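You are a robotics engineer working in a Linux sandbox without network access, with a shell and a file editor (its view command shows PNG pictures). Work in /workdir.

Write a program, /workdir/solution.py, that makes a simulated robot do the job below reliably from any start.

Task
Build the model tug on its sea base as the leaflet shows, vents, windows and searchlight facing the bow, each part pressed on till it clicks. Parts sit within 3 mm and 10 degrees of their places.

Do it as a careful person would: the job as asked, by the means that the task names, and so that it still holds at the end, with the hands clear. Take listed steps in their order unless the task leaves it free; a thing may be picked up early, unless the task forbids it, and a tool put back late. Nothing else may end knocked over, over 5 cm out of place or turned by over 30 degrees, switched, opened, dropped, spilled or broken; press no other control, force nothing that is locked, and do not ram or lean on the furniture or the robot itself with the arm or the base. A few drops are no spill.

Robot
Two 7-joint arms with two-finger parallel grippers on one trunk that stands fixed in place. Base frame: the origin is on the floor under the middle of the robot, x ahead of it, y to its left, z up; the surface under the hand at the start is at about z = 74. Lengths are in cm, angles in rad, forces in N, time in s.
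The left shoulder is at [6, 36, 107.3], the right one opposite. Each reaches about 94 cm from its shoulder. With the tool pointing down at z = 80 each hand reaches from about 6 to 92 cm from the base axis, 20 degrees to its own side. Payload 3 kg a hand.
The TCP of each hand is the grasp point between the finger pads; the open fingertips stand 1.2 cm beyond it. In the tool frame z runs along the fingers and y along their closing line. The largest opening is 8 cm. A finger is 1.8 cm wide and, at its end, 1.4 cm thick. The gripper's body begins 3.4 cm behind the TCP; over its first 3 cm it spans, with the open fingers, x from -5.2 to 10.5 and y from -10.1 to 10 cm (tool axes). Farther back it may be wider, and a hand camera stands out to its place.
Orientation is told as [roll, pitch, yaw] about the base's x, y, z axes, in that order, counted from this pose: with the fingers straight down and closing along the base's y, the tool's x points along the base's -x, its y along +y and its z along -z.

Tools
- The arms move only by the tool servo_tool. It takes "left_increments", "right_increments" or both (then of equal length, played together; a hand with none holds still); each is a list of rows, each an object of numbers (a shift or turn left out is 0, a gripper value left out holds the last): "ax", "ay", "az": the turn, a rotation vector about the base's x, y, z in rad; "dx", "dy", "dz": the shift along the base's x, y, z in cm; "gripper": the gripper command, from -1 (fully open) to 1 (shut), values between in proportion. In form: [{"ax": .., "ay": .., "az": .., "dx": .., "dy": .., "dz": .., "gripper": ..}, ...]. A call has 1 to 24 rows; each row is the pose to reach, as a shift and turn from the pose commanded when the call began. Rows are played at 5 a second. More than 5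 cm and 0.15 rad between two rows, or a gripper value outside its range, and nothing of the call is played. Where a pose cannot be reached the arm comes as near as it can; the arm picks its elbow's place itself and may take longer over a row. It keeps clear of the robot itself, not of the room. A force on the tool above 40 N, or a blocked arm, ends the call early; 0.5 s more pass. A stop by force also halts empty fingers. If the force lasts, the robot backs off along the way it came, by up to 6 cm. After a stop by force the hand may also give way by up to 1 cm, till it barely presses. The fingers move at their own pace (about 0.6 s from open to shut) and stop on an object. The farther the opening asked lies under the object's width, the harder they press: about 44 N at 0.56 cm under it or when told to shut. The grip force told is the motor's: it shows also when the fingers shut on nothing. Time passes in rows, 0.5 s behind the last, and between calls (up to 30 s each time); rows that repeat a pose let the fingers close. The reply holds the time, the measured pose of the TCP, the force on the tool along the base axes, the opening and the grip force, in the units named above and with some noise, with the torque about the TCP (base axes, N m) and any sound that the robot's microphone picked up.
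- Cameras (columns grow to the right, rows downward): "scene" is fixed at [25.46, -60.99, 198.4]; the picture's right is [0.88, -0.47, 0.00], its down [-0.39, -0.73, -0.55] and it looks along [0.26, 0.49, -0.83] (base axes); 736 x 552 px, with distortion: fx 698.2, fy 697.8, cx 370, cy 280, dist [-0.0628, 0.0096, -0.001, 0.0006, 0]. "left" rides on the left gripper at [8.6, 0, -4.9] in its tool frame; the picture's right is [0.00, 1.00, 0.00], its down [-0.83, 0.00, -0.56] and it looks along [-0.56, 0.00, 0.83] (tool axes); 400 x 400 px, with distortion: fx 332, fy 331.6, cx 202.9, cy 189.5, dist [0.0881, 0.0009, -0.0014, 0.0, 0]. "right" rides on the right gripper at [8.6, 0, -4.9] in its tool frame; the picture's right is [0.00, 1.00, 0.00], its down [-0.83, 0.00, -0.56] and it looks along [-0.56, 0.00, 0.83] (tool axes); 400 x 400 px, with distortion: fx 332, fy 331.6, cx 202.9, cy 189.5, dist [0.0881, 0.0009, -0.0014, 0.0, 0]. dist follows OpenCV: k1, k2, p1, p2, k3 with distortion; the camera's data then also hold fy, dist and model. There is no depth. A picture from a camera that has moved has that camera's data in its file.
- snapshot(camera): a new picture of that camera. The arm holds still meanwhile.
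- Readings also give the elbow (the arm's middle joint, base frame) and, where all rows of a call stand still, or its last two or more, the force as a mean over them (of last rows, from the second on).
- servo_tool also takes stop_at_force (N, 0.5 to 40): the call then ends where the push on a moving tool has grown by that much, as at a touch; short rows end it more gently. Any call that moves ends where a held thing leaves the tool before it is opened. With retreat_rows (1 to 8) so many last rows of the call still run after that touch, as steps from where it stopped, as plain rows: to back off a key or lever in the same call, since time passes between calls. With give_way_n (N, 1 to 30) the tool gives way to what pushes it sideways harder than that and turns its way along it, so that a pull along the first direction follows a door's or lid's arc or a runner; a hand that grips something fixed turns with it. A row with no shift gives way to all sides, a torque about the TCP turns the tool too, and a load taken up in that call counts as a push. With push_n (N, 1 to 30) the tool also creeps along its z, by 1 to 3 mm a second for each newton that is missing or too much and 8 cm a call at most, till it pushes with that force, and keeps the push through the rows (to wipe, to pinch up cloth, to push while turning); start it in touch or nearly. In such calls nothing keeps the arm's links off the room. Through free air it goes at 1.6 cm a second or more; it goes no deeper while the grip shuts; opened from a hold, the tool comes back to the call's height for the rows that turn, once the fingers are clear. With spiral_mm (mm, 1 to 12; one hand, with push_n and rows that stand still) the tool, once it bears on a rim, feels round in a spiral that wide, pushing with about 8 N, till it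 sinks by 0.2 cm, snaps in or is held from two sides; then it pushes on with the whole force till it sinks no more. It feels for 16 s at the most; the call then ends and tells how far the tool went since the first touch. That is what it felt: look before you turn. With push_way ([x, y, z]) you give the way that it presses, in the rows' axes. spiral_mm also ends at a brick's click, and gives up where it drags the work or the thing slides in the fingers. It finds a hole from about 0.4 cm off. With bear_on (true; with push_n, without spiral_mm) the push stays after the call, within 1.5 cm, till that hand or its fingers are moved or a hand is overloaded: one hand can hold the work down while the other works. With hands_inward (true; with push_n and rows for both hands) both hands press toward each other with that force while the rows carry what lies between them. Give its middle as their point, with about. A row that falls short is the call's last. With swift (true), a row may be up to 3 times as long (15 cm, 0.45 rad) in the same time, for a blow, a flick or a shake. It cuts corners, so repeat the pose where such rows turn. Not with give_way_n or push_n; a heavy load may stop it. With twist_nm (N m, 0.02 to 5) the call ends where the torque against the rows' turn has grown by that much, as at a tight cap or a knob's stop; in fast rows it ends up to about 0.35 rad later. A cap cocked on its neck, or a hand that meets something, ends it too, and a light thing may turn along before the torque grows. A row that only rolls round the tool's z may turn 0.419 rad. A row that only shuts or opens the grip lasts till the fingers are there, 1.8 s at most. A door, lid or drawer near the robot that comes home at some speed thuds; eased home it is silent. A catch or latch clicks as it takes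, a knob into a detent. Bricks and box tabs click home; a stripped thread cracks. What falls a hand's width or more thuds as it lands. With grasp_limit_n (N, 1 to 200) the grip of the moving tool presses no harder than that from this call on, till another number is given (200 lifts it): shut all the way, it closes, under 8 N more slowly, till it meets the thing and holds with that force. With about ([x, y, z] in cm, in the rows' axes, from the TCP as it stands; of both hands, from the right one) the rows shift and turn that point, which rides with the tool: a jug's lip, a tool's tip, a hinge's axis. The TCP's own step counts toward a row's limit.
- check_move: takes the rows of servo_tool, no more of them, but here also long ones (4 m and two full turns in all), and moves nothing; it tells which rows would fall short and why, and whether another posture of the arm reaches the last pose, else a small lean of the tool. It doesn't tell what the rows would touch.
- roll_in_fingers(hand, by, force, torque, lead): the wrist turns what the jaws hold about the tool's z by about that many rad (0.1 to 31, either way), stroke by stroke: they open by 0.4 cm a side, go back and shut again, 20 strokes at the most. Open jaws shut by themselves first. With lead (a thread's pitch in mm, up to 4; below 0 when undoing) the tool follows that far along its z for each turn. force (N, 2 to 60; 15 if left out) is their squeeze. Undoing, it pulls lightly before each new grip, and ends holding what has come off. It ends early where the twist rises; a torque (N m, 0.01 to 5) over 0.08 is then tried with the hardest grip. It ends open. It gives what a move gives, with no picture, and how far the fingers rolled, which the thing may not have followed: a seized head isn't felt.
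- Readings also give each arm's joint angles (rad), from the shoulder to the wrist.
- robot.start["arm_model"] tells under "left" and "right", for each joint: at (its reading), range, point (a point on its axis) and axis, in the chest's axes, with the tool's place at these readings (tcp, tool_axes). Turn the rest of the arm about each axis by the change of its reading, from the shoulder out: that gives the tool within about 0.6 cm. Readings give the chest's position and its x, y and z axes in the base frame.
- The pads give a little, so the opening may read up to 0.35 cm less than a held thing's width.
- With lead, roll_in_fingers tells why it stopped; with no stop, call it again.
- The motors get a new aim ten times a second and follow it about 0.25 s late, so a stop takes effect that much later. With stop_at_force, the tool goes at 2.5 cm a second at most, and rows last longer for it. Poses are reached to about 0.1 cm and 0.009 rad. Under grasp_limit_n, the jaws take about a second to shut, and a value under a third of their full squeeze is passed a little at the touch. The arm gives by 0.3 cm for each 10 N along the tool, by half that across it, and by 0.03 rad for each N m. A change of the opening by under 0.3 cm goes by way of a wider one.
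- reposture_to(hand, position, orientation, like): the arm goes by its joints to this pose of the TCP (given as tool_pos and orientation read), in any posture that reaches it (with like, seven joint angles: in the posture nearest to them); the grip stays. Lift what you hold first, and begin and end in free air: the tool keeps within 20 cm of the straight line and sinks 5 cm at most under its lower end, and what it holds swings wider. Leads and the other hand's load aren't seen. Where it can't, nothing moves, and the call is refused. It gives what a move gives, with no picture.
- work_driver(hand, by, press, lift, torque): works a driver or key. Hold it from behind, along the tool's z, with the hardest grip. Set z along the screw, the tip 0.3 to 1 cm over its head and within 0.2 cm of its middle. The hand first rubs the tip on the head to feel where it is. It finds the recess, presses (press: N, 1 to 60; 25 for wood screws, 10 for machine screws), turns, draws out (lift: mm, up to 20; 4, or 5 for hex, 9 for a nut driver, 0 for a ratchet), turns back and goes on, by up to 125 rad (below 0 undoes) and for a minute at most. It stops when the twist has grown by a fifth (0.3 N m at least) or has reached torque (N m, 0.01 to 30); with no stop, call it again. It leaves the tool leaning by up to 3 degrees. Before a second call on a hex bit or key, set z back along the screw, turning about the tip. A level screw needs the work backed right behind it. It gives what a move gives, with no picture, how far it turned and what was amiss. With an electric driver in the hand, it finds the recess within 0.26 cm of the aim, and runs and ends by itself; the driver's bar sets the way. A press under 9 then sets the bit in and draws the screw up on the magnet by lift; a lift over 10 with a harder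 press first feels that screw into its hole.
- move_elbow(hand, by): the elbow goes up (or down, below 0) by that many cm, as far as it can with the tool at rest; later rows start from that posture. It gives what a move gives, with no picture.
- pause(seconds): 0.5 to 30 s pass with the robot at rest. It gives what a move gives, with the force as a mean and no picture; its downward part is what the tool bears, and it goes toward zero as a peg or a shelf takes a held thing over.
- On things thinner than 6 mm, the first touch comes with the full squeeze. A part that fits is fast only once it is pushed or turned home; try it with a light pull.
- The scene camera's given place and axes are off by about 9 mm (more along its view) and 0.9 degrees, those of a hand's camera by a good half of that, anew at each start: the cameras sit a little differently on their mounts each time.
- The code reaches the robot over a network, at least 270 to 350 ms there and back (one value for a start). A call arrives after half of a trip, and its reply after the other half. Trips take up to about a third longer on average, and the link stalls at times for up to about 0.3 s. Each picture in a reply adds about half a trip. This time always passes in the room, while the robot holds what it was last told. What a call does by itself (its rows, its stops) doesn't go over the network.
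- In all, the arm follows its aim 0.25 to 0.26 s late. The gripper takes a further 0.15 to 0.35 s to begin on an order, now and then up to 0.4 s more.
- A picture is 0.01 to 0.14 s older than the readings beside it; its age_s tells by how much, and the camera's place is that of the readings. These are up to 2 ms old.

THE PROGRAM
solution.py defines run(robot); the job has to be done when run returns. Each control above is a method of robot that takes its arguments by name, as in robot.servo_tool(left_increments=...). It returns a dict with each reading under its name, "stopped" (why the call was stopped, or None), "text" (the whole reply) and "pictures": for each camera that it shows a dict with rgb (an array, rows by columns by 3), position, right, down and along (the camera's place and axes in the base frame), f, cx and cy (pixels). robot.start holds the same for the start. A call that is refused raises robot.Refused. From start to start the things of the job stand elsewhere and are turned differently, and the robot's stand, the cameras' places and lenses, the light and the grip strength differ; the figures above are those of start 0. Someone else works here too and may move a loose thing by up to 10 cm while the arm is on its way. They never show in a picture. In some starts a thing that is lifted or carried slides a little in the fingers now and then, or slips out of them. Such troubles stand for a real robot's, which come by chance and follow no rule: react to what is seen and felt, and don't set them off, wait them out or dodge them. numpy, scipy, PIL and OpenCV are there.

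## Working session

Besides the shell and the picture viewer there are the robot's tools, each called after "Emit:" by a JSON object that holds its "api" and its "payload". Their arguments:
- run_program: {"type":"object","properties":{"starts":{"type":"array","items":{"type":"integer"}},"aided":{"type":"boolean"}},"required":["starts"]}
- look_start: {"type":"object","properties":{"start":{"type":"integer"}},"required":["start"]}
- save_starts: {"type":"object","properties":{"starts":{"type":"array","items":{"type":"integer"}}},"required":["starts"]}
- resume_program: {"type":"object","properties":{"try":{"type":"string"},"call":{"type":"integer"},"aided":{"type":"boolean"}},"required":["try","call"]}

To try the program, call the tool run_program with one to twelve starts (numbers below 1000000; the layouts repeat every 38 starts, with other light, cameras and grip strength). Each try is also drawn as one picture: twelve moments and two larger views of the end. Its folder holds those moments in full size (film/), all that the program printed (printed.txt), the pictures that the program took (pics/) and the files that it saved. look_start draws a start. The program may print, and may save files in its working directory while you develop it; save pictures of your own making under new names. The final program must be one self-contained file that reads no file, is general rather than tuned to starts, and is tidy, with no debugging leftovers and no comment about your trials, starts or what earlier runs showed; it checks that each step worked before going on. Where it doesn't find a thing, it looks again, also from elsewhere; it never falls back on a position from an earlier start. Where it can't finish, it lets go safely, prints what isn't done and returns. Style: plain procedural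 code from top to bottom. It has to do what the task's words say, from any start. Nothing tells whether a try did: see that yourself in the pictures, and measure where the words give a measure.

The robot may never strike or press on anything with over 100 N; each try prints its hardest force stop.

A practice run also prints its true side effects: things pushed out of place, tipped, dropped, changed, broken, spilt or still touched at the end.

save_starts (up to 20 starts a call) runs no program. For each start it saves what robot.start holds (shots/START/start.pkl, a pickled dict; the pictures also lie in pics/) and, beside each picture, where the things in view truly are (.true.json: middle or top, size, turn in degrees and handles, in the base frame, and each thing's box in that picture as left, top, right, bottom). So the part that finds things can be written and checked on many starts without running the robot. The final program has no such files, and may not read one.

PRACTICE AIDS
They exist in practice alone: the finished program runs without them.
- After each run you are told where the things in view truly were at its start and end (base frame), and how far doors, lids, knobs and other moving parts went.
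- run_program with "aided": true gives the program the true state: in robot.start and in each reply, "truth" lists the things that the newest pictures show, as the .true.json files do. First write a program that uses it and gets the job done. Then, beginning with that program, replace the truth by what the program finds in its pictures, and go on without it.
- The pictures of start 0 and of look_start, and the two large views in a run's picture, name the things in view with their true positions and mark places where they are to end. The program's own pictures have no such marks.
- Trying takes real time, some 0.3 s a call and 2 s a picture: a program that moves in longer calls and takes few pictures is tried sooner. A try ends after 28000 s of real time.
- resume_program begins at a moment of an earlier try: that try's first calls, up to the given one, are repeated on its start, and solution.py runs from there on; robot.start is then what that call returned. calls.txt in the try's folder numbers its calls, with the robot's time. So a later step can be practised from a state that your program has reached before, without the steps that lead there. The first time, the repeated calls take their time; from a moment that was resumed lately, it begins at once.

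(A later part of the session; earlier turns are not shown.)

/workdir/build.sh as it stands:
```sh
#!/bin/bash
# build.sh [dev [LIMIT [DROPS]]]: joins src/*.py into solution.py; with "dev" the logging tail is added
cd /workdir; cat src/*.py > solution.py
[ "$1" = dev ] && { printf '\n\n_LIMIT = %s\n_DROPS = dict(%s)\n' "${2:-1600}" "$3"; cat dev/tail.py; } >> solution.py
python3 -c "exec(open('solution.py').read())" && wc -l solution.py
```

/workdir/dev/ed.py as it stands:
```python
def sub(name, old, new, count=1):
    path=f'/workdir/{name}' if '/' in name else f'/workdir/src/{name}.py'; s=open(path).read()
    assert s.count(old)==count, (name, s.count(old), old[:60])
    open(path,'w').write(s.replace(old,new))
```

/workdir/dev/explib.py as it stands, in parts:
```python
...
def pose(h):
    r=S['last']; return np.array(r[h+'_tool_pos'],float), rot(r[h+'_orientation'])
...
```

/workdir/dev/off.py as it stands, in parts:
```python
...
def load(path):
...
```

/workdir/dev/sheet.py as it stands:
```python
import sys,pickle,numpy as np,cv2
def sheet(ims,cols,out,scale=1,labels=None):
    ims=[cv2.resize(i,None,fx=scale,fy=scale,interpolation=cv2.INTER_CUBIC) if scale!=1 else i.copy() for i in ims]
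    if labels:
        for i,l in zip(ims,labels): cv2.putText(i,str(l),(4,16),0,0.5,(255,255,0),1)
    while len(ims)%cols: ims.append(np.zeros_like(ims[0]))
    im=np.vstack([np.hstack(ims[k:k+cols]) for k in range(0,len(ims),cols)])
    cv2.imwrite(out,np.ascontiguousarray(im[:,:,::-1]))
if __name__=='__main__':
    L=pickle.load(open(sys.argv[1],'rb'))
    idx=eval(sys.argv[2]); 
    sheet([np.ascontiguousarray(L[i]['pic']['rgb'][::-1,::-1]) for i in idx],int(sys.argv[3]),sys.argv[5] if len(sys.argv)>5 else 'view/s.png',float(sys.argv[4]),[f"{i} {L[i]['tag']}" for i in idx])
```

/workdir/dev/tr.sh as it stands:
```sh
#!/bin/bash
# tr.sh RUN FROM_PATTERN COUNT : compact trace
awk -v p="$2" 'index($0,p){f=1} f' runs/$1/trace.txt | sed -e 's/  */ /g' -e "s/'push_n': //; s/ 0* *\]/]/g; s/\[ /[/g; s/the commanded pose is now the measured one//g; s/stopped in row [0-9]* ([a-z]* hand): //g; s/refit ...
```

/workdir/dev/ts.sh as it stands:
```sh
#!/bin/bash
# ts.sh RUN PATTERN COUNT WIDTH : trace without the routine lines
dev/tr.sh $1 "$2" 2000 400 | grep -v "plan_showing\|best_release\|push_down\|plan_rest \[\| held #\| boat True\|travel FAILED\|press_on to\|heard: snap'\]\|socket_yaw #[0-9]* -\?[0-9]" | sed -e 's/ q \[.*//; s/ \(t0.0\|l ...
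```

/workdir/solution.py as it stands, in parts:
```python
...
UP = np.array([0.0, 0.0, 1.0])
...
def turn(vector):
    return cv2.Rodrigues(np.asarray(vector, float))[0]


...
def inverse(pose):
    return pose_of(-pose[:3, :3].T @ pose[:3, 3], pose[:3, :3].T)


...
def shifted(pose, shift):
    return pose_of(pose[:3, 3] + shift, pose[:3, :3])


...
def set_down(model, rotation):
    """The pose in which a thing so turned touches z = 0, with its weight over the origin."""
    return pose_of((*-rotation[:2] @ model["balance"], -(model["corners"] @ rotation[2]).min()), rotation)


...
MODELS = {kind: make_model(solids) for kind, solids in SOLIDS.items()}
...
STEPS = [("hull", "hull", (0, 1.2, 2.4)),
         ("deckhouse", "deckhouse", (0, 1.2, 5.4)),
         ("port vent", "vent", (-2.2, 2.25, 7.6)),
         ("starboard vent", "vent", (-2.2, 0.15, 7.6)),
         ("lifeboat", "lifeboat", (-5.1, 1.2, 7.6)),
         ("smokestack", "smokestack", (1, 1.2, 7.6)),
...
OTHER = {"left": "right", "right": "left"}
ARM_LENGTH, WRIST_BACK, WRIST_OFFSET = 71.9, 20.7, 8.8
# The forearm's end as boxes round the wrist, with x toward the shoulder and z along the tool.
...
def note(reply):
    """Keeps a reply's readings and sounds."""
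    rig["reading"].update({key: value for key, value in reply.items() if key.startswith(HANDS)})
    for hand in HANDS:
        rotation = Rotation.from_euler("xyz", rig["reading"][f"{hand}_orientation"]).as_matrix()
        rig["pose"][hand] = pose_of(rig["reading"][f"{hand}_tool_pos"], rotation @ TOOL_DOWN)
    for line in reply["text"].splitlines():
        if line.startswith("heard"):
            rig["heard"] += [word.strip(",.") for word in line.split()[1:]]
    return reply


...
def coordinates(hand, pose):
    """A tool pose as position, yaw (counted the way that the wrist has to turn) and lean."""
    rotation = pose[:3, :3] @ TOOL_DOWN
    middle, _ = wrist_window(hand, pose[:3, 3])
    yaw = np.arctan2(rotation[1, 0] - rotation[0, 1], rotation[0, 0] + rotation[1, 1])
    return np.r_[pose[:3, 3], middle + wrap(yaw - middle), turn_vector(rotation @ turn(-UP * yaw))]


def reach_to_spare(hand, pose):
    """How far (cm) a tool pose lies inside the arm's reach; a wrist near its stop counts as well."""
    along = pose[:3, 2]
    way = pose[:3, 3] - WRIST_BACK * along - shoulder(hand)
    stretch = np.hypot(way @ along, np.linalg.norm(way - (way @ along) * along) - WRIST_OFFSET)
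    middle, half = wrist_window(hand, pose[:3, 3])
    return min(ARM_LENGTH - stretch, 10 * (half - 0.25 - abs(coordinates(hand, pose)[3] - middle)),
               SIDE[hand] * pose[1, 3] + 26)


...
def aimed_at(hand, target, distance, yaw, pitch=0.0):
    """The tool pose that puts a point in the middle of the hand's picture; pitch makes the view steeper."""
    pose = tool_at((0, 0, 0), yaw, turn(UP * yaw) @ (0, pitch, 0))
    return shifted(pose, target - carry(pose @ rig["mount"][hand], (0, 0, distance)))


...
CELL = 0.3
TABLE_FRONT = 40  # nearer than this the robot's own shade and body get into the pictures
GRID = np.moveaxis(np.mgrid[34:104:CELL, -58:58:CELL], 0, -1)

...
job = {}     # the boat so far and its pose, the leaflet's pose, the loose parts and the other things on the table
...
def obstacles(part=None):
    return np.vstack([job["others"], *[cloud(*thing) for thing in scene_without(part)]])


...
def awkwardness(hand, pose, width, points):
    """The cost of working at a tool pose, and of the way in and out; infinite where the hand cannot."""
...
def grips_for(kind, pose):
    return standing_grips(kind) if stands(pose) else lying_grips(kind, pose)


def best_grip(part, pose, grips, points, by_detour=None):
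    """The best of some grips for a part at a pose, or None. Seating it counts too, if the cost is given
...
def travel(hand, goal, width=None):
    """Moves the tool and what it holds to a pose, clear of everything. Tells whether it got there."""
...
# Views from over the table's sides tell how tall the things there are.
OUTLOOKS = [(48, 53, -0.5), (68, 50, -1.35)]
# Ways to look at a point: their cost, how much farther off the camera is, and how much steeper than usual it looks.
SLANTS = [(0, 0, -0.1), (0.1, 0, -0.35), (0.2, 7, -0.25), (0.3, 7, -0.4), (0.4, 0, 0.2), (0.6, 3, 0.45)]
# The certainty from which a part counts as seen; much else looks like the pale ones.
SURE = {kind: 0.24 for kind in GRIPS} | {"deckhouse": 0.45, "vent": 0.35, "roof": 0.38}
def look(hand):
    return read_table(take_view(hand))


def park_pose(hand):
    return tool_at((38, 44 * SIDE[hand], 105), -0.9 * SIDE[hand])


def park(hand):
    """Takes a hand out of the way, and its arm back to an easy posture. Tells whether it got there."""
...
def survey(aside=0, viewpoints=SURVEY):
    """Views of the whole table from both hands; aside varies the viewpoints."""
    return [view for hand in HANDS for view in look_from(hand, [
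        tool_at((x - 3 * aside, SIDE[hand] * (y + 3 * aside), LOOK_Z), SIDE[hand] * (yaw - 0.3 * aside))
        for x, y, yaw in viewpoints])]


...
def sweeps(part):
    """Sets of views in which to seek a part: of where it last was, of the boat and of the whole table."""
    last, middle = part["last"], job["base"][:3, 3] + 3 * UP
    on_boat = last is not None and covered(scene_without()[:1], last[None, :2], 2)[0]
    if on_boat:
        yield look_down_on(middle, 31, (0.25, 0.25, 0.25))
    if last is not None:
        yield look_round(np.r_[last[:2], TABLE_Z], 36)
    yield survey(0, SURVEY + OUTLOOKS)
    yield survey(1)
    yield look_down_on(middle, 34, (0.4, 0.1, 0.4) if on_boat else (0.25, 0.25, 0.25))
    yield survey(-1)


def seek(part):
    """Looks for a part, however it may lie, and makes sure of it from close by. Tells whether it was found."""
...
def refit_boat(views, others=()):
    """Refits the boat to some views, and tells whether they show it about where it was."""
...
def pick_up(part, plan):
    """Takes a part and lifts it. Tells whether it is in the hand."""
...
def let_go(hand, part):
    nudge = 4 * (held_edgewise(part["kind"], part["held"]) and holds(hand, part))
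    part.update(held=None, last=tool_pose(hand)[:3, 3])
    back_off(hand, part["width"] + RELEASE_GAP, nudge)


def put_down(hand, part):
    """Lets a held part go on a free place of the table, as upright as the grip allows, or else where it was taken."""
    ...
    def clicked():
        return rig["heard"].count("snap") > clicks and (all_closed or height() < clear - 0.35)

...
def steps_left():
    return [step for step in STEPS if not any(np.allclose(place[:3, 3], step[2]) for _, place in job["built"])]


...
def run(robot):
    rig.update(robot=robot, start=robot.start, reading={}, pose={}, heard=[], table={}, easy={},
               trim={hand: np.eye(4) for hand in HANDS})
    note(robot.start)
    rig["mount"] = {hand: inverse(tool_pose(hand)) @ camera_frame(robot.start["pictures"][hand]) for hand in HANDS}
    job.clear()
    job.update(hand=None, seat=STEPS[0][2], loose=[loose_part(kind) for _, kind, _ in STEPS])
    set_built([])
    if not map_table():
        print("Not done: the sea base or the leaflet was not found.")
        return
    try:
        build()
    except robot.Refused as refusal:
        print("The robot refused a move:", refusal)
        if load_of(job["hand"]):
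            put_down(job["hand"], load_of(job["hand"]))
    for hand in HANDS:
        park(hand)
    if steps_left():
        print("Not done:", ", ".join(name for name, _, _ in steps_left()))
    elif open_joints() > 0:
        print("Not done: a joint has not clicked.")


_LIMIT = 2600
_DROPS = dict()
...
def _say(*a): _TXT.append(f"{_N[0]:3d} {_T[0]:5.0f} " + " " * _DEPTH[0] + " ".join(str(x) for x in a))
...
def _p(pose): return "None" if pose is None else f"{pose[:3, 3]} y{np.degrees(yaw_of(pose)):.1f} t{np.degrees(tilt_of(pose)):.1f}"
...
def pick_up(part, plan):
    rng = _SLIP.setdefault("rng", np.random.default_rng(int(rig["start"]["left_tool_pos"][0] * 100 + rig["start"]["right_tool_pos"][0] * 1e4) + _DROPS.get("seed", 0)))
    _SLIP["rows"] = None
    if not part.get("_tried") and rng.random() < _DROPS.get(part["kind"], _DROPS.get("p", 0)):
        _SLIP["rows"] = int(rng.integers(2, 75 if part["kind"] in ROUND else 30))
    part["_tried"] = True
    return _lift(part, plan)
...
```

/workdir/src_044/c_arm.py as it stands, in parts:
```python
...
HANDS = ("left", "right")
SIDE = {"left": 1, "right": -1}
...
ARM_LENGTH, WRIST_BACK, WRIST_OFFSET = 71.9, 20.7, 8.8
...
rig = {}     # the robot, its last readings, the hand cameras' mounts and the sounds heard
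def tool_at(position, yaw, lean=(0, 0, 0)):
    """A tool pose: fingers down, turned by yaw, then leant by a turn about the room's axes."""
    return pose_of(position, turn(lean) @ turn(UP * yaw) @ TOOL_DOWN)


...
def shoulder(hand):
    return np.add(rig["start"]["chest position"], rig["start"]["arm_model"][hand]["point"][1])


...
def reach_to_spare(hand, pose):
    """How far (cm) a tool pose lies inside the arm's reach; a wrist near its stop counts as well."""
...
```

```bash
cd /workdir && cp -r src src_045 && cat > dev/t61.py <<'E'
exec(open('/workdir/dev/off.py').read())
def stretch(hand, pose):
    along = pose[:3, 2]
    way = pose[:3, 3] - WRIST_BACK * along - shoulder(hand)
    return np.hypot(way @ along, np.linalg.norm(way - (way @ along) * along) - WRIST_OFFSET)
R=[]
for p in sorted(glob.glob('runs/04[35]_*/log.pkl')):
    log,_=load(p)
    for v in log: R.append((stretch(v['hand'],v['tool']),v['q'][3],v['tag'],v['tool'][:3,3].round(),p[5:17]))
R.sort(key=first)
for r in R[:12]: print(r)
print(len(R), np.percentile([r[0] for r in R],(1,5)))
print(rig['start']['arm_model']['left']['range'], rig['start']['arm_model']['left']['point'])
for x,y,yaw in [(36,26,-1.7),(33,4,1.5),(29,6,0),(32,12,-1.5),(38,14,1.7)]:
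    for h in HANDS:
        p=tool_at((x,SIDE[h]*y,103),SIDE[h]*yaw); print(x,y,yaw,h,round(reach_to_spare(h,p),1),round(stretch(h,p),1))
E
OPENBLAS_NUM_THREADS=1 python3 dev/t61.py; cat dev/show.py; sed -n '120,150p' dev/tail.py
```

```text
(np.float64(19.304095595320977), 3.033, 'look_round', array([ 32., -28.,  98.]), '045_start82/')
(np.float64(20.116969730635596), 2.986, 'look_round', array([ 34., -31.,  98.]), '043_start60/')
(np.float64(20.444884064138066), 2.941, 'look_round', array([ 34., -22.,  87.]), '045_start82/')
(np.float64(20.68996456735539), 3.032, 'look_round', array([ 35., -31.,  97.]), '043_start60/')
(np.float64(20.72676882980057), 3.03, 'look_round', array([ 35., -32.,  97.]), '043_start60/')
(np.float64(20.840764407922258), 3.035, 'look_round', array([ 35., -30.,  98.]), '043_start60/')
(np.float64(21.324150533394448), 2.944, 'look_round', array([34., 27., 98.]), '043_start49/')
(np.float64(23.19372543734459), 2.875, 'look_round', array([ 37., -24.,  87.]), '045_start82/')
(np.float64(23.412733335597594), 2.754, 'grasp', array([41., 22., 81.]), '043_start49/')
(np.float64(23.497784586775087), 2.852, 'look_round', array([ 34., -18.,  87.]), '045_start82/')
(np.float64(24.353849471401563), 2.934, 'grasp', array([38., 28., 81.]), '043_start59/')
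(np.float64(24.48256694914009), 2.927, 'grasp', array([38., 27., 81.]), '043_start59/')
2665 [27.001 31.037]
[[-2.86234, 2.86234], [-1.72788, 1.72788], [-2.86234, 2.86234], [0.10472, 3.03687], [-2.86234, 2.86234], [-0.57596, 3.12414], [-3.64774, 2.07694]] [[6.0, 36.0, 0.0], [6.0, 36.0, 0.0], [2.73, 36.56, 31.43], [10.58, 34.17, 32.28], [43.18, 24.56, 12.61], [43.18, 24.56, 12.61], [51.64, 22.1, 1.91]]
36 26 -1.7 left 20.2 28.1
36 26 -1.7 right 20.2 28.1
33 4 1.5 left -5.2 36.9
33 4 1.5 right -5.2 36.9
29 6 0 left 9.1 33.3
29 6 0 right 9.1 33.3
32 12 -1.5 left 25.8 31.2
32 12 -1.5 right 25.8 31.2
38 14 1.7 left -4.8 34.2
38 14 1.7 right -4.8 34.2

def build():
    for kind in ROUND * 2:
        part = next(p for p in job["loose"] if p["kind"] == kind); job["tightest"] = 4; part["socket"] = False
        if part["pose"] is None and not seek(part): continue
        rng = _SLIP.setdefault("r2", np.random.default_rng(int(rig["start"]["left_tool_pos"][0] * 100)))
        grips = [(rng.random() * 3 + 0.3 * c, g, w) for c, g, w in grips_for(kind, part["pose"])]
        for _ in range(3):
            if part["pose"] is None and not seek(part): break
            plan = best_grip(part, part["pose"], sorted(grips, key=first), obstacles(part))
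            if pick_up(part, plan):
                h = plan["hand"]; ok = read_socket(h, part); v = look(h)
                print(kind[:5], ok, _true(kind, v["tool"] @ part["held"]), "grip tilt", round(np.degrees(tilt_of(plan["grip"][:3, :3] @ TOOL_DOWN))))
                put_down(h, part); break
            elif part["held"] is not None: let_go(plan["hand"], part)
    raise TimeoutError
                print("FAILED", kind)
                if kind in CARRIERS: return
                skipped.append(left[0]); job["loose"].remove(max((p for p in job["loose"] if p["kind"] == kind), key=lambda p: p["last"] is not None)); continue
            close_joints(still_open)
        close_joints(0)
_run = run
def run(robot):
    try: _run(_Robot(robot))
    except Exception: _say(_tb.format_exc()); print("CRASH")
    finally:
        open("trace.txt", "w").write("\n".join(_TXT) + "\n")
        _pk.dump(dict(log=_LOG, start={k: v for k, v in robot.start.items()}, mount=rig["mount"], trim=rig["trim"], others=job.get("others"), bare=job.get("bare"), foreign=job.get("foreign")), open("log.pkl", "wb"))
        print("heard", rig["heard"].count("snap"), "snap", rig["heard"].count("pop"), "pop")
```

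```bash
cd /workdir && python3 - <<'E'
exec(open('/workdir/dev/ed.py').read())
sub('f_room', "np.mgrid[34:104:CELL", "np.mgrid[24.4:104:CELL")
sub('c_arm', "ARM_LENGTH, WRIST_BACK, WRIST_OFFSET = 71.9, 20.7, 8.8", "ARM_LENGTH, FOLDED_LENGTH, WRIST_BACK, WRIST_OFFSET = 71.9, 20.5, 20.7, 8.8")
sub('c_arm', """    return min(ARM_LENGTH - stretch, 10 * (half - 0.25 - abs(coordinates(hand, pose)[3] - middle)),
               SIDE[hand] * pose[1, 3] + 26)""", """    return min(ARM_LENGTH - stretch, stretch - FOLDED_LENGTH, SIDE[hand] * pose[1, 3] + 26,
               10 * (half - 0.25 - abs(coordinates(hand, pose)[3] - middle)))""")
sub('h_job', """OUTLOOKS = [(48, 53, -0.5), (68, 50, -1.35)]
""", """OUTLOOKS = [(48, 53, -0.5), (68, 50, -1.35)]
# Views along the table's near edge, where only a part that has rolled there can be.
EDGE_VIEWS = [(36, 26, -1.7), (33, 6, -1.3), (35, -8, -1.7)]
""")
sub('h_job', """    yield survey(1)
""", """    yield survey(1)
    yield survey(0, EDGE_VIEWS)
""")
sub('h_job', """def run(robot):""", """def stand_back():
    \"\"\"Takes both hands well clear of the boat, and tells whether their cameras show it as it was built.\"\"\"
    middle, views = job["base"][:3, 3] + 5 * UP, []
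    for hand in [hand for hand in HANDS if park(hand)]:
        way = middle - park_pose(hand)[:3, 3]
        if travel(hand, aimed_at(hand, middle, 50, np.arctan2(way[1], way[0]), -0.2)):
            views.append(look(hand))
    return refit_boat(views)


def run(robot):""")
sub('h_job', """    for hand in HANDS:
        park(hand)
    if steps_left():""", """    in_view = stand_back()
    if steps_left():""")
sub('h_job', """        print("Not done: a joint has not clicked.")
""", """        print("Not done: a joint has not clicked.")
    elif not in_view:
        print("All joints have clicked, but the last look does not show the boat where it was built.")
""")
E
awk 'length>120' src/*.py
cat > dev/front.py <<'E'


def build():
    rng = np.random.default_rng(int(rig["start"]["left_tool_pos"][0] * 100))
    for kind in ["buoy", str(rng.choice(["smokestack", "vent", "mast", "winch"]))]:
        part = next(p for p in job["loose"] if p["kind"] == kind); job["tightest"] = 4; job["seat"] = next(s[2] for s in STEPS if s[1] == kind)
        for _ in range(3):
            if part["pose"] is None and not seek(part): break
            plan = best_grip(part, part["pose"], grips_for(kind, part["pose"]), obstacles(part))
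            if pick_up(part, plan):
                h = plan["hand"]
                for _ in range(50):
                    at = (job["leaflet"][0, 3] - 83 + rng.uniform(28, 33), SIDE[h] * rng.uniform(-24, 14), 0)
                    tool = tool_at((0, 0, 0), -SIDE[h] * 1.4, turn(UP * -SIDE[h] * 1.4) @ (0, -0.7, 0))
                    tool = shifted(set_down(MODELS[kind], (tool @ part["held"])[:3, :3]), np.add(at, (0, 0, 74.5))) @ inverse(part["held"])
                    if awkwardness(h, shifted(tool, 0.6 * UP), 4, obstacles(part)) < 3: break
                if travel(h, shifted(tool, 0.6 * UP)):
                    let_go(h, part); part["last"] = np.array([52.0, at[1], 85]); _say("DEV SLIP", kind, at)
                    for _ in range(3):
                        if part["pose"] is None and not seek(part): print(kind, "not found", np.round(at)); break
                        plan = best_grip(part, part["pose"], grips_for(kind, part["pose"]), obstacles(part)); p = _p(part["pose"])
                        if plan and pick_up(part, plan): put_down(plan["hand"], part); print(kind, "recovered from", p); break
                        if part["held"] is not None: let_go(plan["hand"], part)
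                    else: print(kind, "not taken", p)
                else: print("no way"); put_down(h, part)
                break
            elif part["held"] is not None: let_go(plan["hand"], part)
E
grep -h "find_leaflet" runs/045*/trace.txt | cut -c1-80; ./build.sh dev 1300 '' && cat dev/front.py >> solution.py && python3 -c "exec(open('solution.py').read())"
```

```text
 39    82 find_leaflet -> [83.45  3.11 74.  ] y-0.1 t0.0
 39    86 find_leaflet -> [83.39  3.05 74.  ] y0.1 t0.0
 39    82 find_leaflet -> [88.47  2.92 74.  ] y0.2 t0.0
 39    85 find_leaflet -> [83.31  7.91 74.  ] y0.1 t0.0
 39    84 find_leaflet -> [83.36  3.16 74.  ] y-0.1 t0.0
 39    86 find_leaflet -> [83.43  3.1  74.  ] y0.2 t0.0
 39    84 find_leaflet -> [83.36  7.86 74.  ] y0.2 t0.0
 39    83 find_leaflet -> [83.62  2.82 74.  ] y0.2 t0.0
 39    85 find_leaflet -> [88.41 13.14 74.  ] y0.2 t0.0
 39    85 find_leaflet -> [83.33  7.97 74.  ] y-0.0 t0.0
 39    86 find_leaflet -> [83.31  7.91 74.  ] y0.1 t0.0
 39    84 find_leaflet -> [88.4   8.03 74.  ] y0.0 t0.0
2017 solution.py
```

Emit:
{"api": "run_program", "payload": {"starts": [94,95,96,97,98,99,100,101], "aided": true}}

```text
start 94: the program ran to its end; ended at 411 s after 156 calls; force stops 0; side effects: none; picture: runs/046_start94/film.png
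truly, at the start (base frame, cm): model sea base middle [51.8, 12.7, 75.6], turned 79.0 degrees; model hull middle [77.6, 13.4, 76.0], turned -84.0 degrees; deckhouse middle [77.2, 41.8, 75.5], turned 114.0 degrees; wheelhouse middle [67.0, 37.3, 75.5], turned -121.0 degrees; wheelhouse roof middle [67.8, 20.9, 75.1], turned -127.0 degrees; cowl vent middle [64.0, -15.8, 75.9], turned -107.0 degrees; cowl vent middle [74.7, -19.8, 75.9], turned -155.0 degrees; model smokestack middle [67.3, 9.0, 76.9], turned -48.0 degrees; lifeboat middle [71.9, -4.6, 74.6], turned 151.0 degrees; model winch middle [64.7, -10.7, 75.0], turned 121.0 degrees; model mast middle [49.6, -14.2, 78.8], turned -142.0 degrees; model buoy middle [72.0, 29.8, 75.9], turned 168.0 degrees; black-based power valve middle [70.1, -29.1, 79.6], turned -125.0 degrees; small green-based valve middle [64.1, -29.1, 77.5], turned -110.0 degrees; black-based power valve middle [76.5, -29.1, 79.6], turned -65.0 degrees; pointer knob middle [56.2, -30.0, 75.0], turned -55.0 degrees
truly, at the end (base frame, cm): model sea base middle [51.8, 12.7, 75.6], turned 79.0 degrees; model hull middle [77.6, 13.4, 76.0], turned -84.0 degrees; deckhouse middle [77.2, 41.8, 75.5], turned 114.0 degrees; wheelhouse middle [67.0, 37.3, 75.5], turned -121.0 degrees; wheelhouse roof middle [67.8, 20.9, 75.1], turned -127.0 degrees; cowl vent middle [55.3, 38.0, 75.9], turned 0.0 degrees; cowl vent middle [74.7, -19.8, 75.9], turned -155.0 degrees; model smokestack middle [67.3, 9.0, 76.9], turned -48.0 degrees; lifeboat middle [71.9, -4.6, 74.6], turned 151.0 degrees; model winch middle [64.7, -10.7, 75.0], turned 121.0 degrees; model mast middle [49.6, -14.2, 78.8], turned -142.0 degrees; model buoy middle [65.3, -0.2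, 75.9], turned 84.0 degrees; pointer knob middle [56.2, -30.0, 75.0], turned -55.0 degrees; small green-based valve middle [64.1, -29.1, 77.5], turned -110.0 degrees; black-based power valve middle [70.1, -29.1, 79.6], turned -125.0 degrees; red speaker capsule middle [48.8, 60.0, 74.8], turned -90.0 degrees
no way
vent recovered from [31.41  0.65 74.68] y-1.9 t90.0
Not done: hull, deckhouse, port vent, starboard vent, lifeboat, smokestack, wheelhouse, roof, mast, winch, buoy
heard 0 snap 0 pop

start 95: the program ran to its end; ended at 378 s after 146 calls; force stops 0; side effects: none; picture: runs/046_start95/film.png
truly, at the start (base frame, cm): model sea base middle [56.8, 7.4, 75.6], turned -171.0 degrees; model hull middle [81.4, 1.1, 76.0], turned -87.0 degrees; deckhouse middle [71.1, 37.5, 75.5], turned 63.0 degrees; wheelhouse middle [62.2, 24.6, 75.5], turned 162.0 degrees; wheelhouse roof middle [47.5, 35.0, 75.1], turned -7.0 degrees; cowl vent middle [65.7, -10.5, 75.9], turned 143.0 degrees; cowl vent middle [85.0, -26.8, 75.9], turned 114.0 degrees; model smokestack middle [81.0, -23.8, 76.9], turned -180.0 degrees; lifeboat middle [59.0, -7.4, 74.6], turned -41.0 degrees; model winch middle [71.7, -20.7, 75.0], turned -117.0 degrees; model mast middle [47.9, -19.4, 78.8], turned 38.0 degrees; model buoy middle [79.4, 22.5, 75.9], turned 62.0 degrees; pointer knob middle [61.2, -40.0, 75.0], turned -55.0 degrees; small green-based valve middle [69.1, -39.1, 77.5], turned -110.0 degrees; black-based power valve middle [75.1, -39.1, 79.6], turned -125.0 degrees; pointer knob middle [61.2, -46.6, 75.0], turned -115.0 degrees
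truly, at the end (base frame, cm): model sea base middle [56.8, 7.4, 75.6], turned -171.0 degrees; model hull middle [81.4, 1.1, 76.0], turned -87.0 degrees; deckhouse middle [71.1, 37.5, 75.5], turned 63.0 degrees; wheelhouse middle [62.2, 24.6, 75.5], turned 162.0 degrees; wheelhouse roof middle [47.5, 35.0, 75.1], turned -7.0 degrees; cowl vent middle [65.7, -10.5, 75.9], turned 143.0 degrees; cowl vent middle [85.0, -26.8, 75.9], turned 114.0 degrees; model smokestack middle [77.3, 24.3, 76.9], turned -121.0 degrees; lifeboat middle [59.0, -7.4, 74.6], turned -41.0 degrees; model winch middle [71.7, -20.7, 75.0], turned -117.0 degrees; model mast middle [47.9, -19.4, 78.8], turned 38.0 degrees; model buoy middle [50.9, 23.6, 75.9], turned -15.0 degrees; red speaker capsule middle [53.8, 50.0, 74.8], turned -90.0 degrees; pointer knob middle [61.2, -40.0, 75.0], turned -55.0 degrees
no way
smokestack recovered from [36.55 23.55 75.23] y-9.6 t91.1
Not done: hull, deckhouse, port vent, starboard vent, lifeboat, smokestack, wheelhouse, roof, mast, winch, buoy
heard 0 snap 0 pop

start 96: the program ran to its end; ended at 442 s after 172 calls; force stops 0; side effects: none; picture: runs/046_start96/film.png
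truly, at the start (base frame, cm): model sea base middle [58.9, -1.7, 75.6], turned 176.0 degrees; model hull middle [87.4, 3.6, 76.0], turned -94.0 degrees; deckhouse middle [85.5, 29.8, 75.5], turned 54.0 degrees; wheelhouse middle [66.1, 11.4, 75.5], turned 36.0 degrees; wheelhouse roof middle [64.7, 23.2, 75.1], turned 92.0 degrees; cowl vent middle [79.0, 5.3, 75.9], turned 116.0 degrees; cowl vent middle [69.2, -20.3, 75.9], turned 97.0 degrees; model smokestack middle [61.8, -29.6, 76.9], turned -56.0 degrees; lifeboat middle [61.8, -20.7, 74.6], turned 14.0 degrees; model winch middle [73.3, -27.0, 75.0], turned 78.0 degrees; model mast middle [82.4, -23.5, 78.8], turned -175.0 degrees; model buoy middle [59.2, 13.6, 75.9], turned -90.0 degrees; pointer knob middle [66.2, -40.0, 75.0], turned -55.0 degrees; small green-based valve middle [74.1, -39.1, 77.5], turned -110.0 degrees; pointer knob middle [66.2, -46.6, 75.0], turned -115.0 degrees; black-based power valve middle [80.1, -39.1, 79.6], turned -125.0 degrees
truly, at the end (base frame, cm): model sea base middle [58.9, -1.7, 75.6], turned 176.0 degrees; model hull middle [87.4, 3.6, 76.0], turned -94.0 degrees; deckhouse middle [85.5, 29.8, 75.5], turned 54.0 degrees; wheelhouse middle [66.1, 11.4, 75.5], turned 36.0 degrees; wheelhouse roof middle [64.7, 23.2, 75.1], turned 92.0 degrees; cowl vent middle [79.0, 5.3, 75.9], turned 116.0 degrees; cowl vent middle [69.2, -20.3, 75.9], turned 97.0 degrees; model smokestack middle [61.8, -29.6, 76.9], turned -56.0 degrees; lifeboat middle [61.8, -20.7, 74.6], turned 14.0 degrees; model winch middle [73.3, -27.0, 75.0], turned 78.0 degrees; model mast middle [48.1, 28.2, 78.8], turned -37.0 degrees; model buoy middle [53.3, 16.5, 75.9], turned -137.0 degrees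; pointer knob middle [66.2, -40.0, 75.0], turned -55.0 degrees; small green-based valve middle [74.1, -39.1, 77.5], turned -110.0 degrees
buoy recovered from [42.75 11.98 74.  ] y-3.5 t0.0
mast recovered from [42.35 22.48 74.72] y-12.1 t82.3
Not done: hull, deckhouse, port vent, starboard vent, lifeboat, smokestack, wheelhouse, roof, mast, winch, buoy
heard 0 snap 0 pop

start 97: the program ran to its end; ended at 585 s after 249 calls; force stops 0; side effects: none; picture: runs/046_start97/film.png
truly, at the start (base frame, cm): model sea base middle [64.9, 8.6, 75.6], turned -90.0 degrees; model hull middle [77.5, 8.0, 76.0], turned -88.0 degrees; deckhouse middle [64.3, 42.8, 75.5], turned 137.0 degrees; wheelhouse middle [39.8, 29.9, 75.5], turned -124.0 degrees; wheelhouse roof middle [38.9, 16.5, 75.1], turned -93.0 degrees; cowl vent middle [52.2, -24.1, 75.9], turned -180.0 degrees; cowl vent middle [58.9, -23.4, 75.9], turned -120.0 degrees; model smokestack middle [75.4, -15.9, 76.9], turned 27.0 degrees; lifeboat middle [67.4, -22.5, 74.6], turned -31.0 degrees; model winch middle [46.4, 9.2, 75.0], turned 96.0 degrees; model mast middle [46.1, -8.4, 78.8], turned 144.0 degrees; model buoy middle [80.8, 36.7, 75.9], turned -98.0 degrees; small green-based valve middle [64.1, -34.1, 77.5], turned -110.0 degrees; pointer knob middle [56.2, -35.0, 75.0], turned -55.0 degrees; black-based power valve middle [70.1, -34.1, 79.6], turned -125.0 degrees; small green-based valve middle [64.1, -40.5, 77.5], turned -60.0 degrees
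truly, at the end (base frame, cm): model sea base middle [64.9, 8.6, 75.6], turned -90.0 degrees; model hull middle [77.5, 8.0, 76.0], turned -88.0 degrees; deckhouse middle [64.3, 42.8, 75.5], turned 137.0 degrees; wheelhouse middle [39.8, 29.9, 75.5], turned -124.0 degrees; wheelhouse roof middle [38.9, 16.5, 75.1], turned -93.0 degrees; cowl vent middle [52.2, -24.1, 75.9], turned -180.0 degrees; cowl vent middle [58.9, -23.4, 75.9], turned -120.0 degrees; model smokestack middle [75.4, -15.9, 76.9], turned 27.0 degrees; lifeboat middle [67.4, -22.5, 74.6], turned -31.0 degrees; model winch middle [48.2, 6.7, 75.0], turned 180.0 degrees; model mast middle [46.1, -8.4, 78.8], turned 144.0 degrees; model buoy middle [48.4, 23.6, 75.9], turned 154.0 degrees; small green-based valve middle [64.1, -34.1, 77.5], turned -110.0 degrees; black-based power valve middle [70.1, -34.1, 79.6], turned -125.0 degrees; pointer knob middle [56.2, -35.0, 75.0], turned -55.0 degrees; small green-based valve middle [64.1, -40.5, 77.5], turned -60.0 degrees
no way
winch recovered from [29.54 12.44 74.  ] y-77.8 t0.0
Not done: hull, deckhouse, port vent, starboard vent, lifeboat, smokestack, wheelhouse, roof, mast, winch, buoy
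heard 0 snap 0 pop

start 98: the program ran to its end; ended at 561 s after 240 calls; force stops 0; side effects: none; picture: runs/046_start98/film.png
truly, at the start (base frame, cm): model sea base middle [61.2, -7.2, 75.6], turned -91.0 degrees; model hull middle [78.7, -7.1, 76.0], turned -87.0 degrees; deckhouse middle [75.8, 20.6, 75.5], turned -130.0 degrees; wheelhouse middle [43.4, 5.1, 75.5], turned -162.0 degrees; wheelhouse roof middle [56.9, 24.3, 75.1], turned 81.0 degrees; cowl vent middle [66.1, -32.4, 75.9], turned -99.0 degrees; cowl vent middle [72.4, -29.1, 75.9], turned -139.0 degrees; model smokestack middle [48.8, -40.2, 76.9], turned 93.0 degrees; lifeboat middle [57.7, -28.6, 74.6], turned 43.0 degrees; model winch middle [48.9, -3.6, 75.0], turned 119.0 degrees; model mast middle [76.3, -32.8, 78.8], turned 104.0 degrees; model buoy middle [66.7, 14.1, 75.9], turned 136.0 degrees; small green-based valve middle [64.1, -49.1, 77.5], turned -110.0 degrees; pointer knob middle [56.2, -50.0, 75.0], turned -55.0 degrees; black-based power valve middle [70.1, -49.1, 79.6], turned -125.0 degrees; small green-based valve middle [64.1, -55.5, 77.5], turned -60.0 degrees
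truly, at the end (base frame, cm): model sea base middle [61.2, -7.2, 75.6], turned -91.0 degrees; model hull middle [78.7, -7.1, 76.0], turned -87.0 degrees; deckhouse middle [75.8, 20.6, 75.5], turned -130.0 degrees; wheelhouse middle [43.4, 5.1, 75.5], turned -162.0 degrees; wheelhouse roof middle [56.9, 24.3, 75.1], turned 81.0 degrees; cowl vent middle [66.1, -32.4, 75.9], turned -99.0 degrees; cowl vent middle [72.4, -29.1, 75.9], turned -139.0 degrees; model smokestack middle [47.9, 15.8, 76.9], turned -4.0 degrees; lifeboat middle [57.7, -28.6, 74.6], turned 43.0 degrees; model winch middle [48.9, -3.6, 75.0], turned 119.0 degrees; model mast middle [76.3, -32.8, 78.8], turned 104.0 degrees; model buoy middle [62.9, 16.6, 75.9], turned 103.0 degrees; small green-based valve middle [64.1, -49.1, 77.5], turned -110.0 degrees; pointer knob middle [56.2, -50.0, 75.0], turned -55.0 degrees; red speaker capsule middle [48.8, 40.0, 74.8], turned -90.0 degrees; black-based power valve middle [70.1, -49.1, 79.6], turned -125.0 degrees
no way
smokestack recovered from [28.97 25.15 75.23] y-11.7 t91.1
Not done: hull, deckhouse, port vent, starboard vent, lifeboat, smokestack, wheelhouse, roof, mast, winch, buoy
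heard 0 snap 0 pop

start 99: the program ran to its end; ended at 384 s after 146 calls; force stops 0; side effects: none; picture: runs/046_start99/film.png
truly, at the start (base frame, cm): model sea base middle [58.4, 10.8, 75.6], turned -40.0 degrees; model hull middle [82.4, 6.8, 76.0], turned -88.0 degrees; deckhouse middle [82.1, 37.6, 75.5], turned -83.0 degrees; wheelhouse middle [55.8, 34.6, 75.5], turned 40.0 degrees; wheelhouse roof middle [66.2, 33.3, 75.1], turned 83.0 degrees; cowl vent middle [62.7, -9.9, 75.9], turned 8.0 degrees; cowl vent middle [56.7, -26.1, 75.9], turned 88.0 degrees; model smokestack middle [74.3, -9.3, 76.9], turned 127.0 degrees; lifeboat middle [68.0, -11.1, 74.6], turned 136.0 degrees; model winch middle [75.5, -18.0, 75.0], turned -140.0 degrees; model mast middle [56.0, -9.0, 78.8], turned -94.0 degrees; model buoy middle [63.5, 40.4, 75.9], turned 1.0 degrees; pointer knob middle [61.2, -35.0, 75.0], turned -55.0 degrees; small green-based valve middle [69.1, -34.1, 77.5], turned -110.0 degrees; black-based power valve middle [75.1, -34.1, 79.6], turned -125.0 degrees; pointer knob middle [61.2, -41.6, 75.0], turned -115.0 degrees
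truly, at the end (base frame, cm): model sea base middle [58.4, 10.8, 75.6], turned -40.0 degrees; model hull middle [82.4, 6.8, 76.0], turned -88.0 degrees; deckhouse middle [82.1, 37.6, 75.5], turned -83.0 degrees; wheelhouse middle [55.8, 34.6, 75.5], turned 40.0 degrees; wheelhouse roof middle [66.2, 33.3, 75.1], turned 83.0 degrees; cowl vent middle [62.7, -9.9, 75.9], turned 8.0 degrees; cowl vent middle [56.7, -26.1, 75.9], turned 88.0 degrees; model smokestack middle [74.3, -9.3, 76.9], turned 127.0 degrees; lifeboat middle [68.0, -11.1, 74.6], turned 136.0 degrees; model winch middle [75.5, -18.0, 75.0], turned -140.0 degrees; model mast middle [36.6, -9.6, 75.4], turned -12.0 degrees; model buoy middle [48.5, -2.9, 75.9], turned 178.0 degrees; red speaker capsule middle [53.8, 55.0, 74.8], turned -90.0 degrees; pointer knob middle [61.2, -35.0, 75.0], turned -55.0 degrees; small green-based valve middle [69.1, -34.1, 77.5], turned -110.0 degrees
no way
mast not taken [37.55 -4.92 74.72] y-12.1 t82.3
Not done: hull, deckhouse, port vent, starboard vent, lifeboat, smokestack, wheelhouse, roof, mast, winch, buoy
heard 0 snap 0 pop

start 100: the program ran to its end; ended at 462 s after 182 calls; force stops 0; side effects: none; picture: runs/046_start100/film.png
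truly, at the start (base frame, cm): model sea base middle [58.5, 3.3, 75.6], turned 13.0 degrees; model hull middle [82.2, -1.5, 76.0], turned -90.0 degrees; deckhouse middle [73.9, 26.8, 75.5], turned -176.0 degrees; wheelhouse middle [67.1, 19.8, 75.5], turned -95.0 degrees; wheelhouse roof middle [55.7, 22.6, 75.1], turned 12.0 degrees; cowl vent middle [66.5, -23.5, 75.9], turned 132.0 degrees; cowl vent middle [73.9, -31.0, 75.9], turned -97.0 degrees; model smokestack middle [77.9, -21.4, 76.9], turned -24.0 degrees; lifeboat middle [56.2, -31.7, 74.6], turned -174.0 degrees; model winch middle [72.6, -26.2, 75.0], turned -43.0 degrees; model mast middle [84.9, -34.7, 78.8], turned -71.0 degrees; model buoy middle [75.4, 19.9, 75.9], turned 14.0 degrees; pointer knob middle [61.2, -45.0, 75.0], turned -55.0 degrees; small green-based valve middle [69.1, -44.1, 77.5], turned -110.0 degrees; black-based power valve middle [75.1, -44.1, 79.6], turned -125.0 degrees; pointer knob middle [61.2, -51.6, 75.0], turned -115.0 degrees
truly, at the end (base frame, cm): model sea base middle [58.5, 3.3, 75.6], turned 13.0 degrees; model hull middle [82.2, -1.5, 76.0], turned -90.0 degrees; deckhouse middle [73.9, 26.8, 75.5], turned -176.0 degrees; wheelhouse middle [67.1, 19.8, 75.5], turned -95.0 degrees; wheelhouse roof middle [55.7, 22.6, 75.1], turned 12.0 degrees; cowl vent middle [66.5, -23.5, 75.9], turned 132.0 degrees; cowl vent middle [73.9, -31.0, 75.9], turned -97.0 degrees; model smokestack middle [77.9, -21.4, 76.9], turned -24.0 degrees; lifeboat middle [56.2, -31.7, 74.6], turned -174.0 degrees; model winch middle [53.2, -14.8, 75.0], turned 150.0 degrees; model mast middle [84.9, -34.7, 78.8], turned -71.0 degrees; model buoy middle [65.1, -12.4, 75.9], turned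 166.0 degrees; red speaker capsule middle [53.8, 45.0, 74.8], turned -90.0 degrees; baffle ring middle [64.0, 46.0, 74.8], turned -90.0 degrees
buoy recovered from [35.58 10.22 74.  ] y-160.2 t0.0
winch recovered from [36.85 -3.87 74.  ] y-8.3 t0.0
Not done: hull, deckhouse, port vent, starboard vent, lifeboat, smokestack, wheelhouse, roof, mast, winch, buoy
heard 0 snap 0 pop

start 101: the program ran to its end; ended at 385 s after 146 calls; force stops 0; side effects: none; picture: runs/046_start101/film.png
truly, at the start (base frame, cm): model sea base middle [67.6, 3.1, 75.6], turned -89.0 degrees; model hull middle [81.3, -0.9, 76.0], turned 92.0 degrees; deckhouse middle [79.1, 27.9, 75.5], turned -165.0 degrees; wheelhouse middle [57.9, 25.7, 75.5], turned 60.0 degrees; wheelhouse roof middle [63.4, 35.8, 75.1], turned 105.0 degrees; cowl vent middle [81.6, -17.7, 75.9], turned 84.0 degrees; cowl vent middle [45.2, -6.7, 75.9], turned 83.0 degrees; model smokestack middle [56.4, 0.6, 76.9], turned -116.0 degrees; lifeboat middle [73.0, -23.0, 74.6], turned 21.0 degrees; model winch middle [55.9, -21.6, 75.0], turned 126.0 degrees; model mast middle [65.5, -23.5, 78.8], turned -96.0 degrees; model buoy middle [63.8, 27.2, 75.9], turned -126.0 degrees; black-based power valve middle [75.1, -39.1, 79.6], turned -125.0 degrees; small green-based valve middle [69.1, -39.1, 77.5], turned -110.0 degrees; pointer knob middle [61.2, -40.0, 75.0], turned -55.0 degrees; black-based power valve middle [81.5, -39.1, 79.6], turned -65.0 degrees
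truly, at the end (base frame, cm): model sea base middle [67.6, 3.1, 75.6], turned -89.0 degrees; model hull middle [81.3, -0.9, 76.0], turned 92.0 degrees; deckhouse middle [79.1, 27.9, 75.5], turned -165.0 degrees; wheelhouse middle [57.9, 25.7, 75.5], turned 60.0 degrees; wheelhouse roof middle [63.4, 35.8, 75.1], turned 105.0 degrees; cowl vent middle [48.7, 30.9, 74.7], turned -30.0 degrees; cowl vent middle [45.2, -6.7, 75.9], turned 83.0 degrees; model smokestack middle [56.4, 0.6, 76.9], turned -116.0 degrees; lifeboat middle [73.0, -23.0, 74.6], turned 21.0 degrees; model winch middle [55.9, -21.6, 75.0], turned 126.0 degrees; model mast middle [65.5, -23.5, 78.8], turned -96.0 degrees; model buoy middle [51.0, 11.8, 75.9], turned 170.0 degrees; small green-based valve middle [69.1, -39.1, 77.5], turned -110.0 degrees; pointer knob middle [61.2, -40.0, 75.0], turned -55.0 degrees; black-based power valve middle [75.1, -39.1, 79.6], turned -125.0 degrees; red speaker capsule middle [53.8, 50.0, 74.8], turned -90.0 degrees
no way
vent recovered from [39.23  2.79 74.68] y-9.6 t90.0
Not done: hull, deckhouse, port vent, starboard vent, lifeboat, smokestack, wheelhouse, roof, mast, winch, buoy
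heard 0 snap 0 pop
```

```bash
cd /workdir && dev/ts.sh 046_start99 "DEV SLIP mast" 30 220; echo; dev/ts.sh 046_start97 "DEV SLIP" 30 160; echo; dev/ts.sh 046_start98 "DEV SLIP" 30 160; echo; dev/ts.sh 046_start101 "DEV SLIP" 30 160; for d in runs/046*; do tail -1 $d/trace.txt | cut -c1-150; done
```

```text
274 DEV SLIP mast (np.float64(37.0152331991821), -5.66268417903502, 0)
274 seek mast
289 search mast 0.5[38. -5. 75.]t82 0.5[38. -5. 75.]t82 0.5[38. -5. 75.]t82
306 search mast 0.5[38. -5. 75.]t82 0.5[38. -5. 75.]t82 0.5[38. -5. 75.]t82
306 seek [37.5 -4.9 74.7] y-12.1 t82.3 | err [-0.0 -0.0 -0.0] y-0.1 tilt 83
306 grasp [37.5 -4.9 74.7] y-12.1 t82.3 left cost 2.1 w0.6 [36.5 -9.6 75.7] y-102 l[37. -8.]
328 move short left [35.6 -13.6 80.9] y-102 l[37. -8.] at [35.7 -13.6 112.5] y-102 l[37. -8.]
337 grasp False w7.9
337 grasp [37.5 -4.9 74.7] y-12.1 t82.3 left cost 4.1 w0.6 [36.5 -9.6 75.7] y-102 l[37. -8.]
346 move short left [35.6 -13.6 80.9] y-102 l[37. -8.] at [35.7 -13.6 112.3] y-102 l[37. -8.]
355 grasp False w7.9
355 grasp [37.5 -4.9 74.7] y-12.1 t82.3 left cost 6.1 w0.6 [36.5 -9.6 75.7] y-102 l[37. -8.]
364 move short left [35.6 -13.6 80.9] y-102 l[37. -8.] at [35.7 -13.5 112.3] y-102 l[37. -8.]
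373 grasp False w7.9

268 DEV SLIP winch (np.float64(29.2893709319947), 13.6086250229209, 0)
268 seek winch
272 move short left [28.8 16.4 111.6] y-81 l[-39. -7.] at [28.8 16.2 104.6] y-81 l[-39. -7.]
273 move short left [28.8 16.2 112.] y-81 l[-39. -7.] at [28.8 16.1 104.9] y-80 l[-39. -7.]
296 search winch 0.0[66. 18. 79.]t0 0.0[57. -0. 75.]t99 0.0[57. 17. 75.]t99
368 search winch 0.2[57. 15. 76.]t163 0.1[57. 15. 76.]t163 0.1[58. 15. 76.]t158
394 search winch 0.1[58. 14. 76.]t163 0.1[58. 15. 76.]t163 0.1[57. 15. 76.]t163
450 search winch 0.3[38. 31. 76.]t180 0.2[38. 31. 76.]t180 0.2[38. 31. 76.]t180
471 search winch 0.2[38. 31. 75.]t99 0.2[38. 31. 75.]t99 0.2[38. 31. 75.]t99
506 search winch 0.4[29. 12. 74.]t0 0.4[29. 12. 74.]t0 0.2[30. 12. 75.]t99
528 search winch 0.5[30. 12. 74.]t0 0.5[30. 12. 74.]t0 0.5[30. 12. 74.]t0
528 seek [29.5 12.4 74.] y-77.8 | err [0.0 -0.0 0.0] y0.2 tilt 0
528 grasp [29.5 12.4 74.] y-77.8 left cost 0.2 w2.5 [29.5 12.4 75.6] y-78
537 recheck True #79 share 0.3 cert 0.5 [29.5 12.4 74.] y-77.6 | err [0.0 -0.0 0.0] y0.4 tilt 0
547 put_down winch

276 DEV SLIP smokestack (np.float64(28.5059046183434), 23.7343139608741, 0)
276 seek smokestack
305 search smokestack 0.0[70. 38. 74.]t0 0.0[69. 39. 74.]t0 0.0[71. 38. 74.]t5
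376 search smokestack 0.0[101. 19. 74.]t0 0.0[101. 19. 74.]t0 0.0[101. 22. 74.]t0
441 search smokestack 0.0[69. 40. 74.]t0 0.0[69. 39. 74.]t0 0.0[69. 39. 74.]t0
476 search smokestack 0.3[29. 25. 75.]t91 0.3[29. 25. 75.]t91 0.3[29. 25. 75.]t91
498 search smokestack 0.5[29. 25. 75.]t91 0.5[29. 25. 75.]t91 0.5[29. 25. 75.]t91
498 seek [28.9 25.1 75.2] y-11.7 t91.1 | err [-0. -0.0 -0.0] y0.3 tilt 91
498 grasp [28.9 25.1 75.2] y-11.7 t91.1 left cost 1.2 w2.2 [28.0 20.6 75.7] y-101 l[37. -7.]
510 recheck True #73 share 0.4 cert 0.4 [28.9 25.1 75.2] y-11.8 t91.1 | err [0. -0.0 -0.0] y0.2 tilt 91
520 put_down smokestack

285 DEV SLIP vent (np.float64(36.0756956105257), 1.000982680870612, 0)
285 seek vent
310 search vent 0.7[39. 3. 75.]t90 0.7[39. 3. 75.]t90 0.6[39. 3. 75.]t90
329 search vent 0.6[39. 3. 75.]t90 0.6[39. 3. 75.]t90 0.6[39. 3. 75.]t90
329 seek [39.2 2.7 74.6] y-9.6 t90.0 | err [0.1 0.0 -0.0] y8.4 tilt 90
329 grasp [39.2 2.7 74.6] y-9.6 t90.0 left cost 9.8 w1.4 [38.3 -0.1 75.4] y-107
339 recheck True #39 share 0.5 cert 0.6 [39.2 2.7 74.6] y-10.1 t90.0 | err [0.1 -0. -0.0] y7.9 tilt 90
348 put_down vent
182   461 refit_boat -> True #[53, 54] share 0.94 [58.45  3.2  74.  ] y13.1 t0.0 | err [-0.05 -0.14  0.05] y0.1 tilt 0
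146   384 refit_boat -> True #[40, 41] share 0.92 [67.63  3.12 74.  ] y-89.4 t0.0 | err [-0.01  0.03  0.05] y-0.4 tilt 0
156   410 refit_boat -> True #[43, 44] share 0.9 [51.87 12.63 74.  ] y79.0 t0.0 | err [ 0.1  -0.09  0.05] y0.0 tilt 0
146   377 refit_boat -> True #[40, 41] share 0.89 [56.69  7.38 74.  ] y-170.6 t0.0 | err [-0.1   0.02  0.05] y0.4 tilt 0
172   442 refit_boat -> True #[48, 49] share 0.93 [58.71 -1.78 74.  ] y176.4 t0.0 | err [-0.17 -0.05  0.05] y0.4 tilt 0
249   584 refit_boat -> True #[82, 83] share 0.84 [64.87  8.59 74.  ] y-90.6 t0.0 | err [-0.07 -0.    0.05] y-0.6 tilt 0
240   561 refit_boat -> True #[74, 75] share 0.82 [61.19 -7.13 74.  ] y-91.2 t0.0 | err [-0.05  0.08  0.05] y-0.2 tilt 0
146   383 refit_boat -> True #[39, 40] share 0.94 [58.44 10.8  74.  ] y-40.3 t0.0 | err [ 0.01 -0.02  0.05] y-0.3 tilt 0
```

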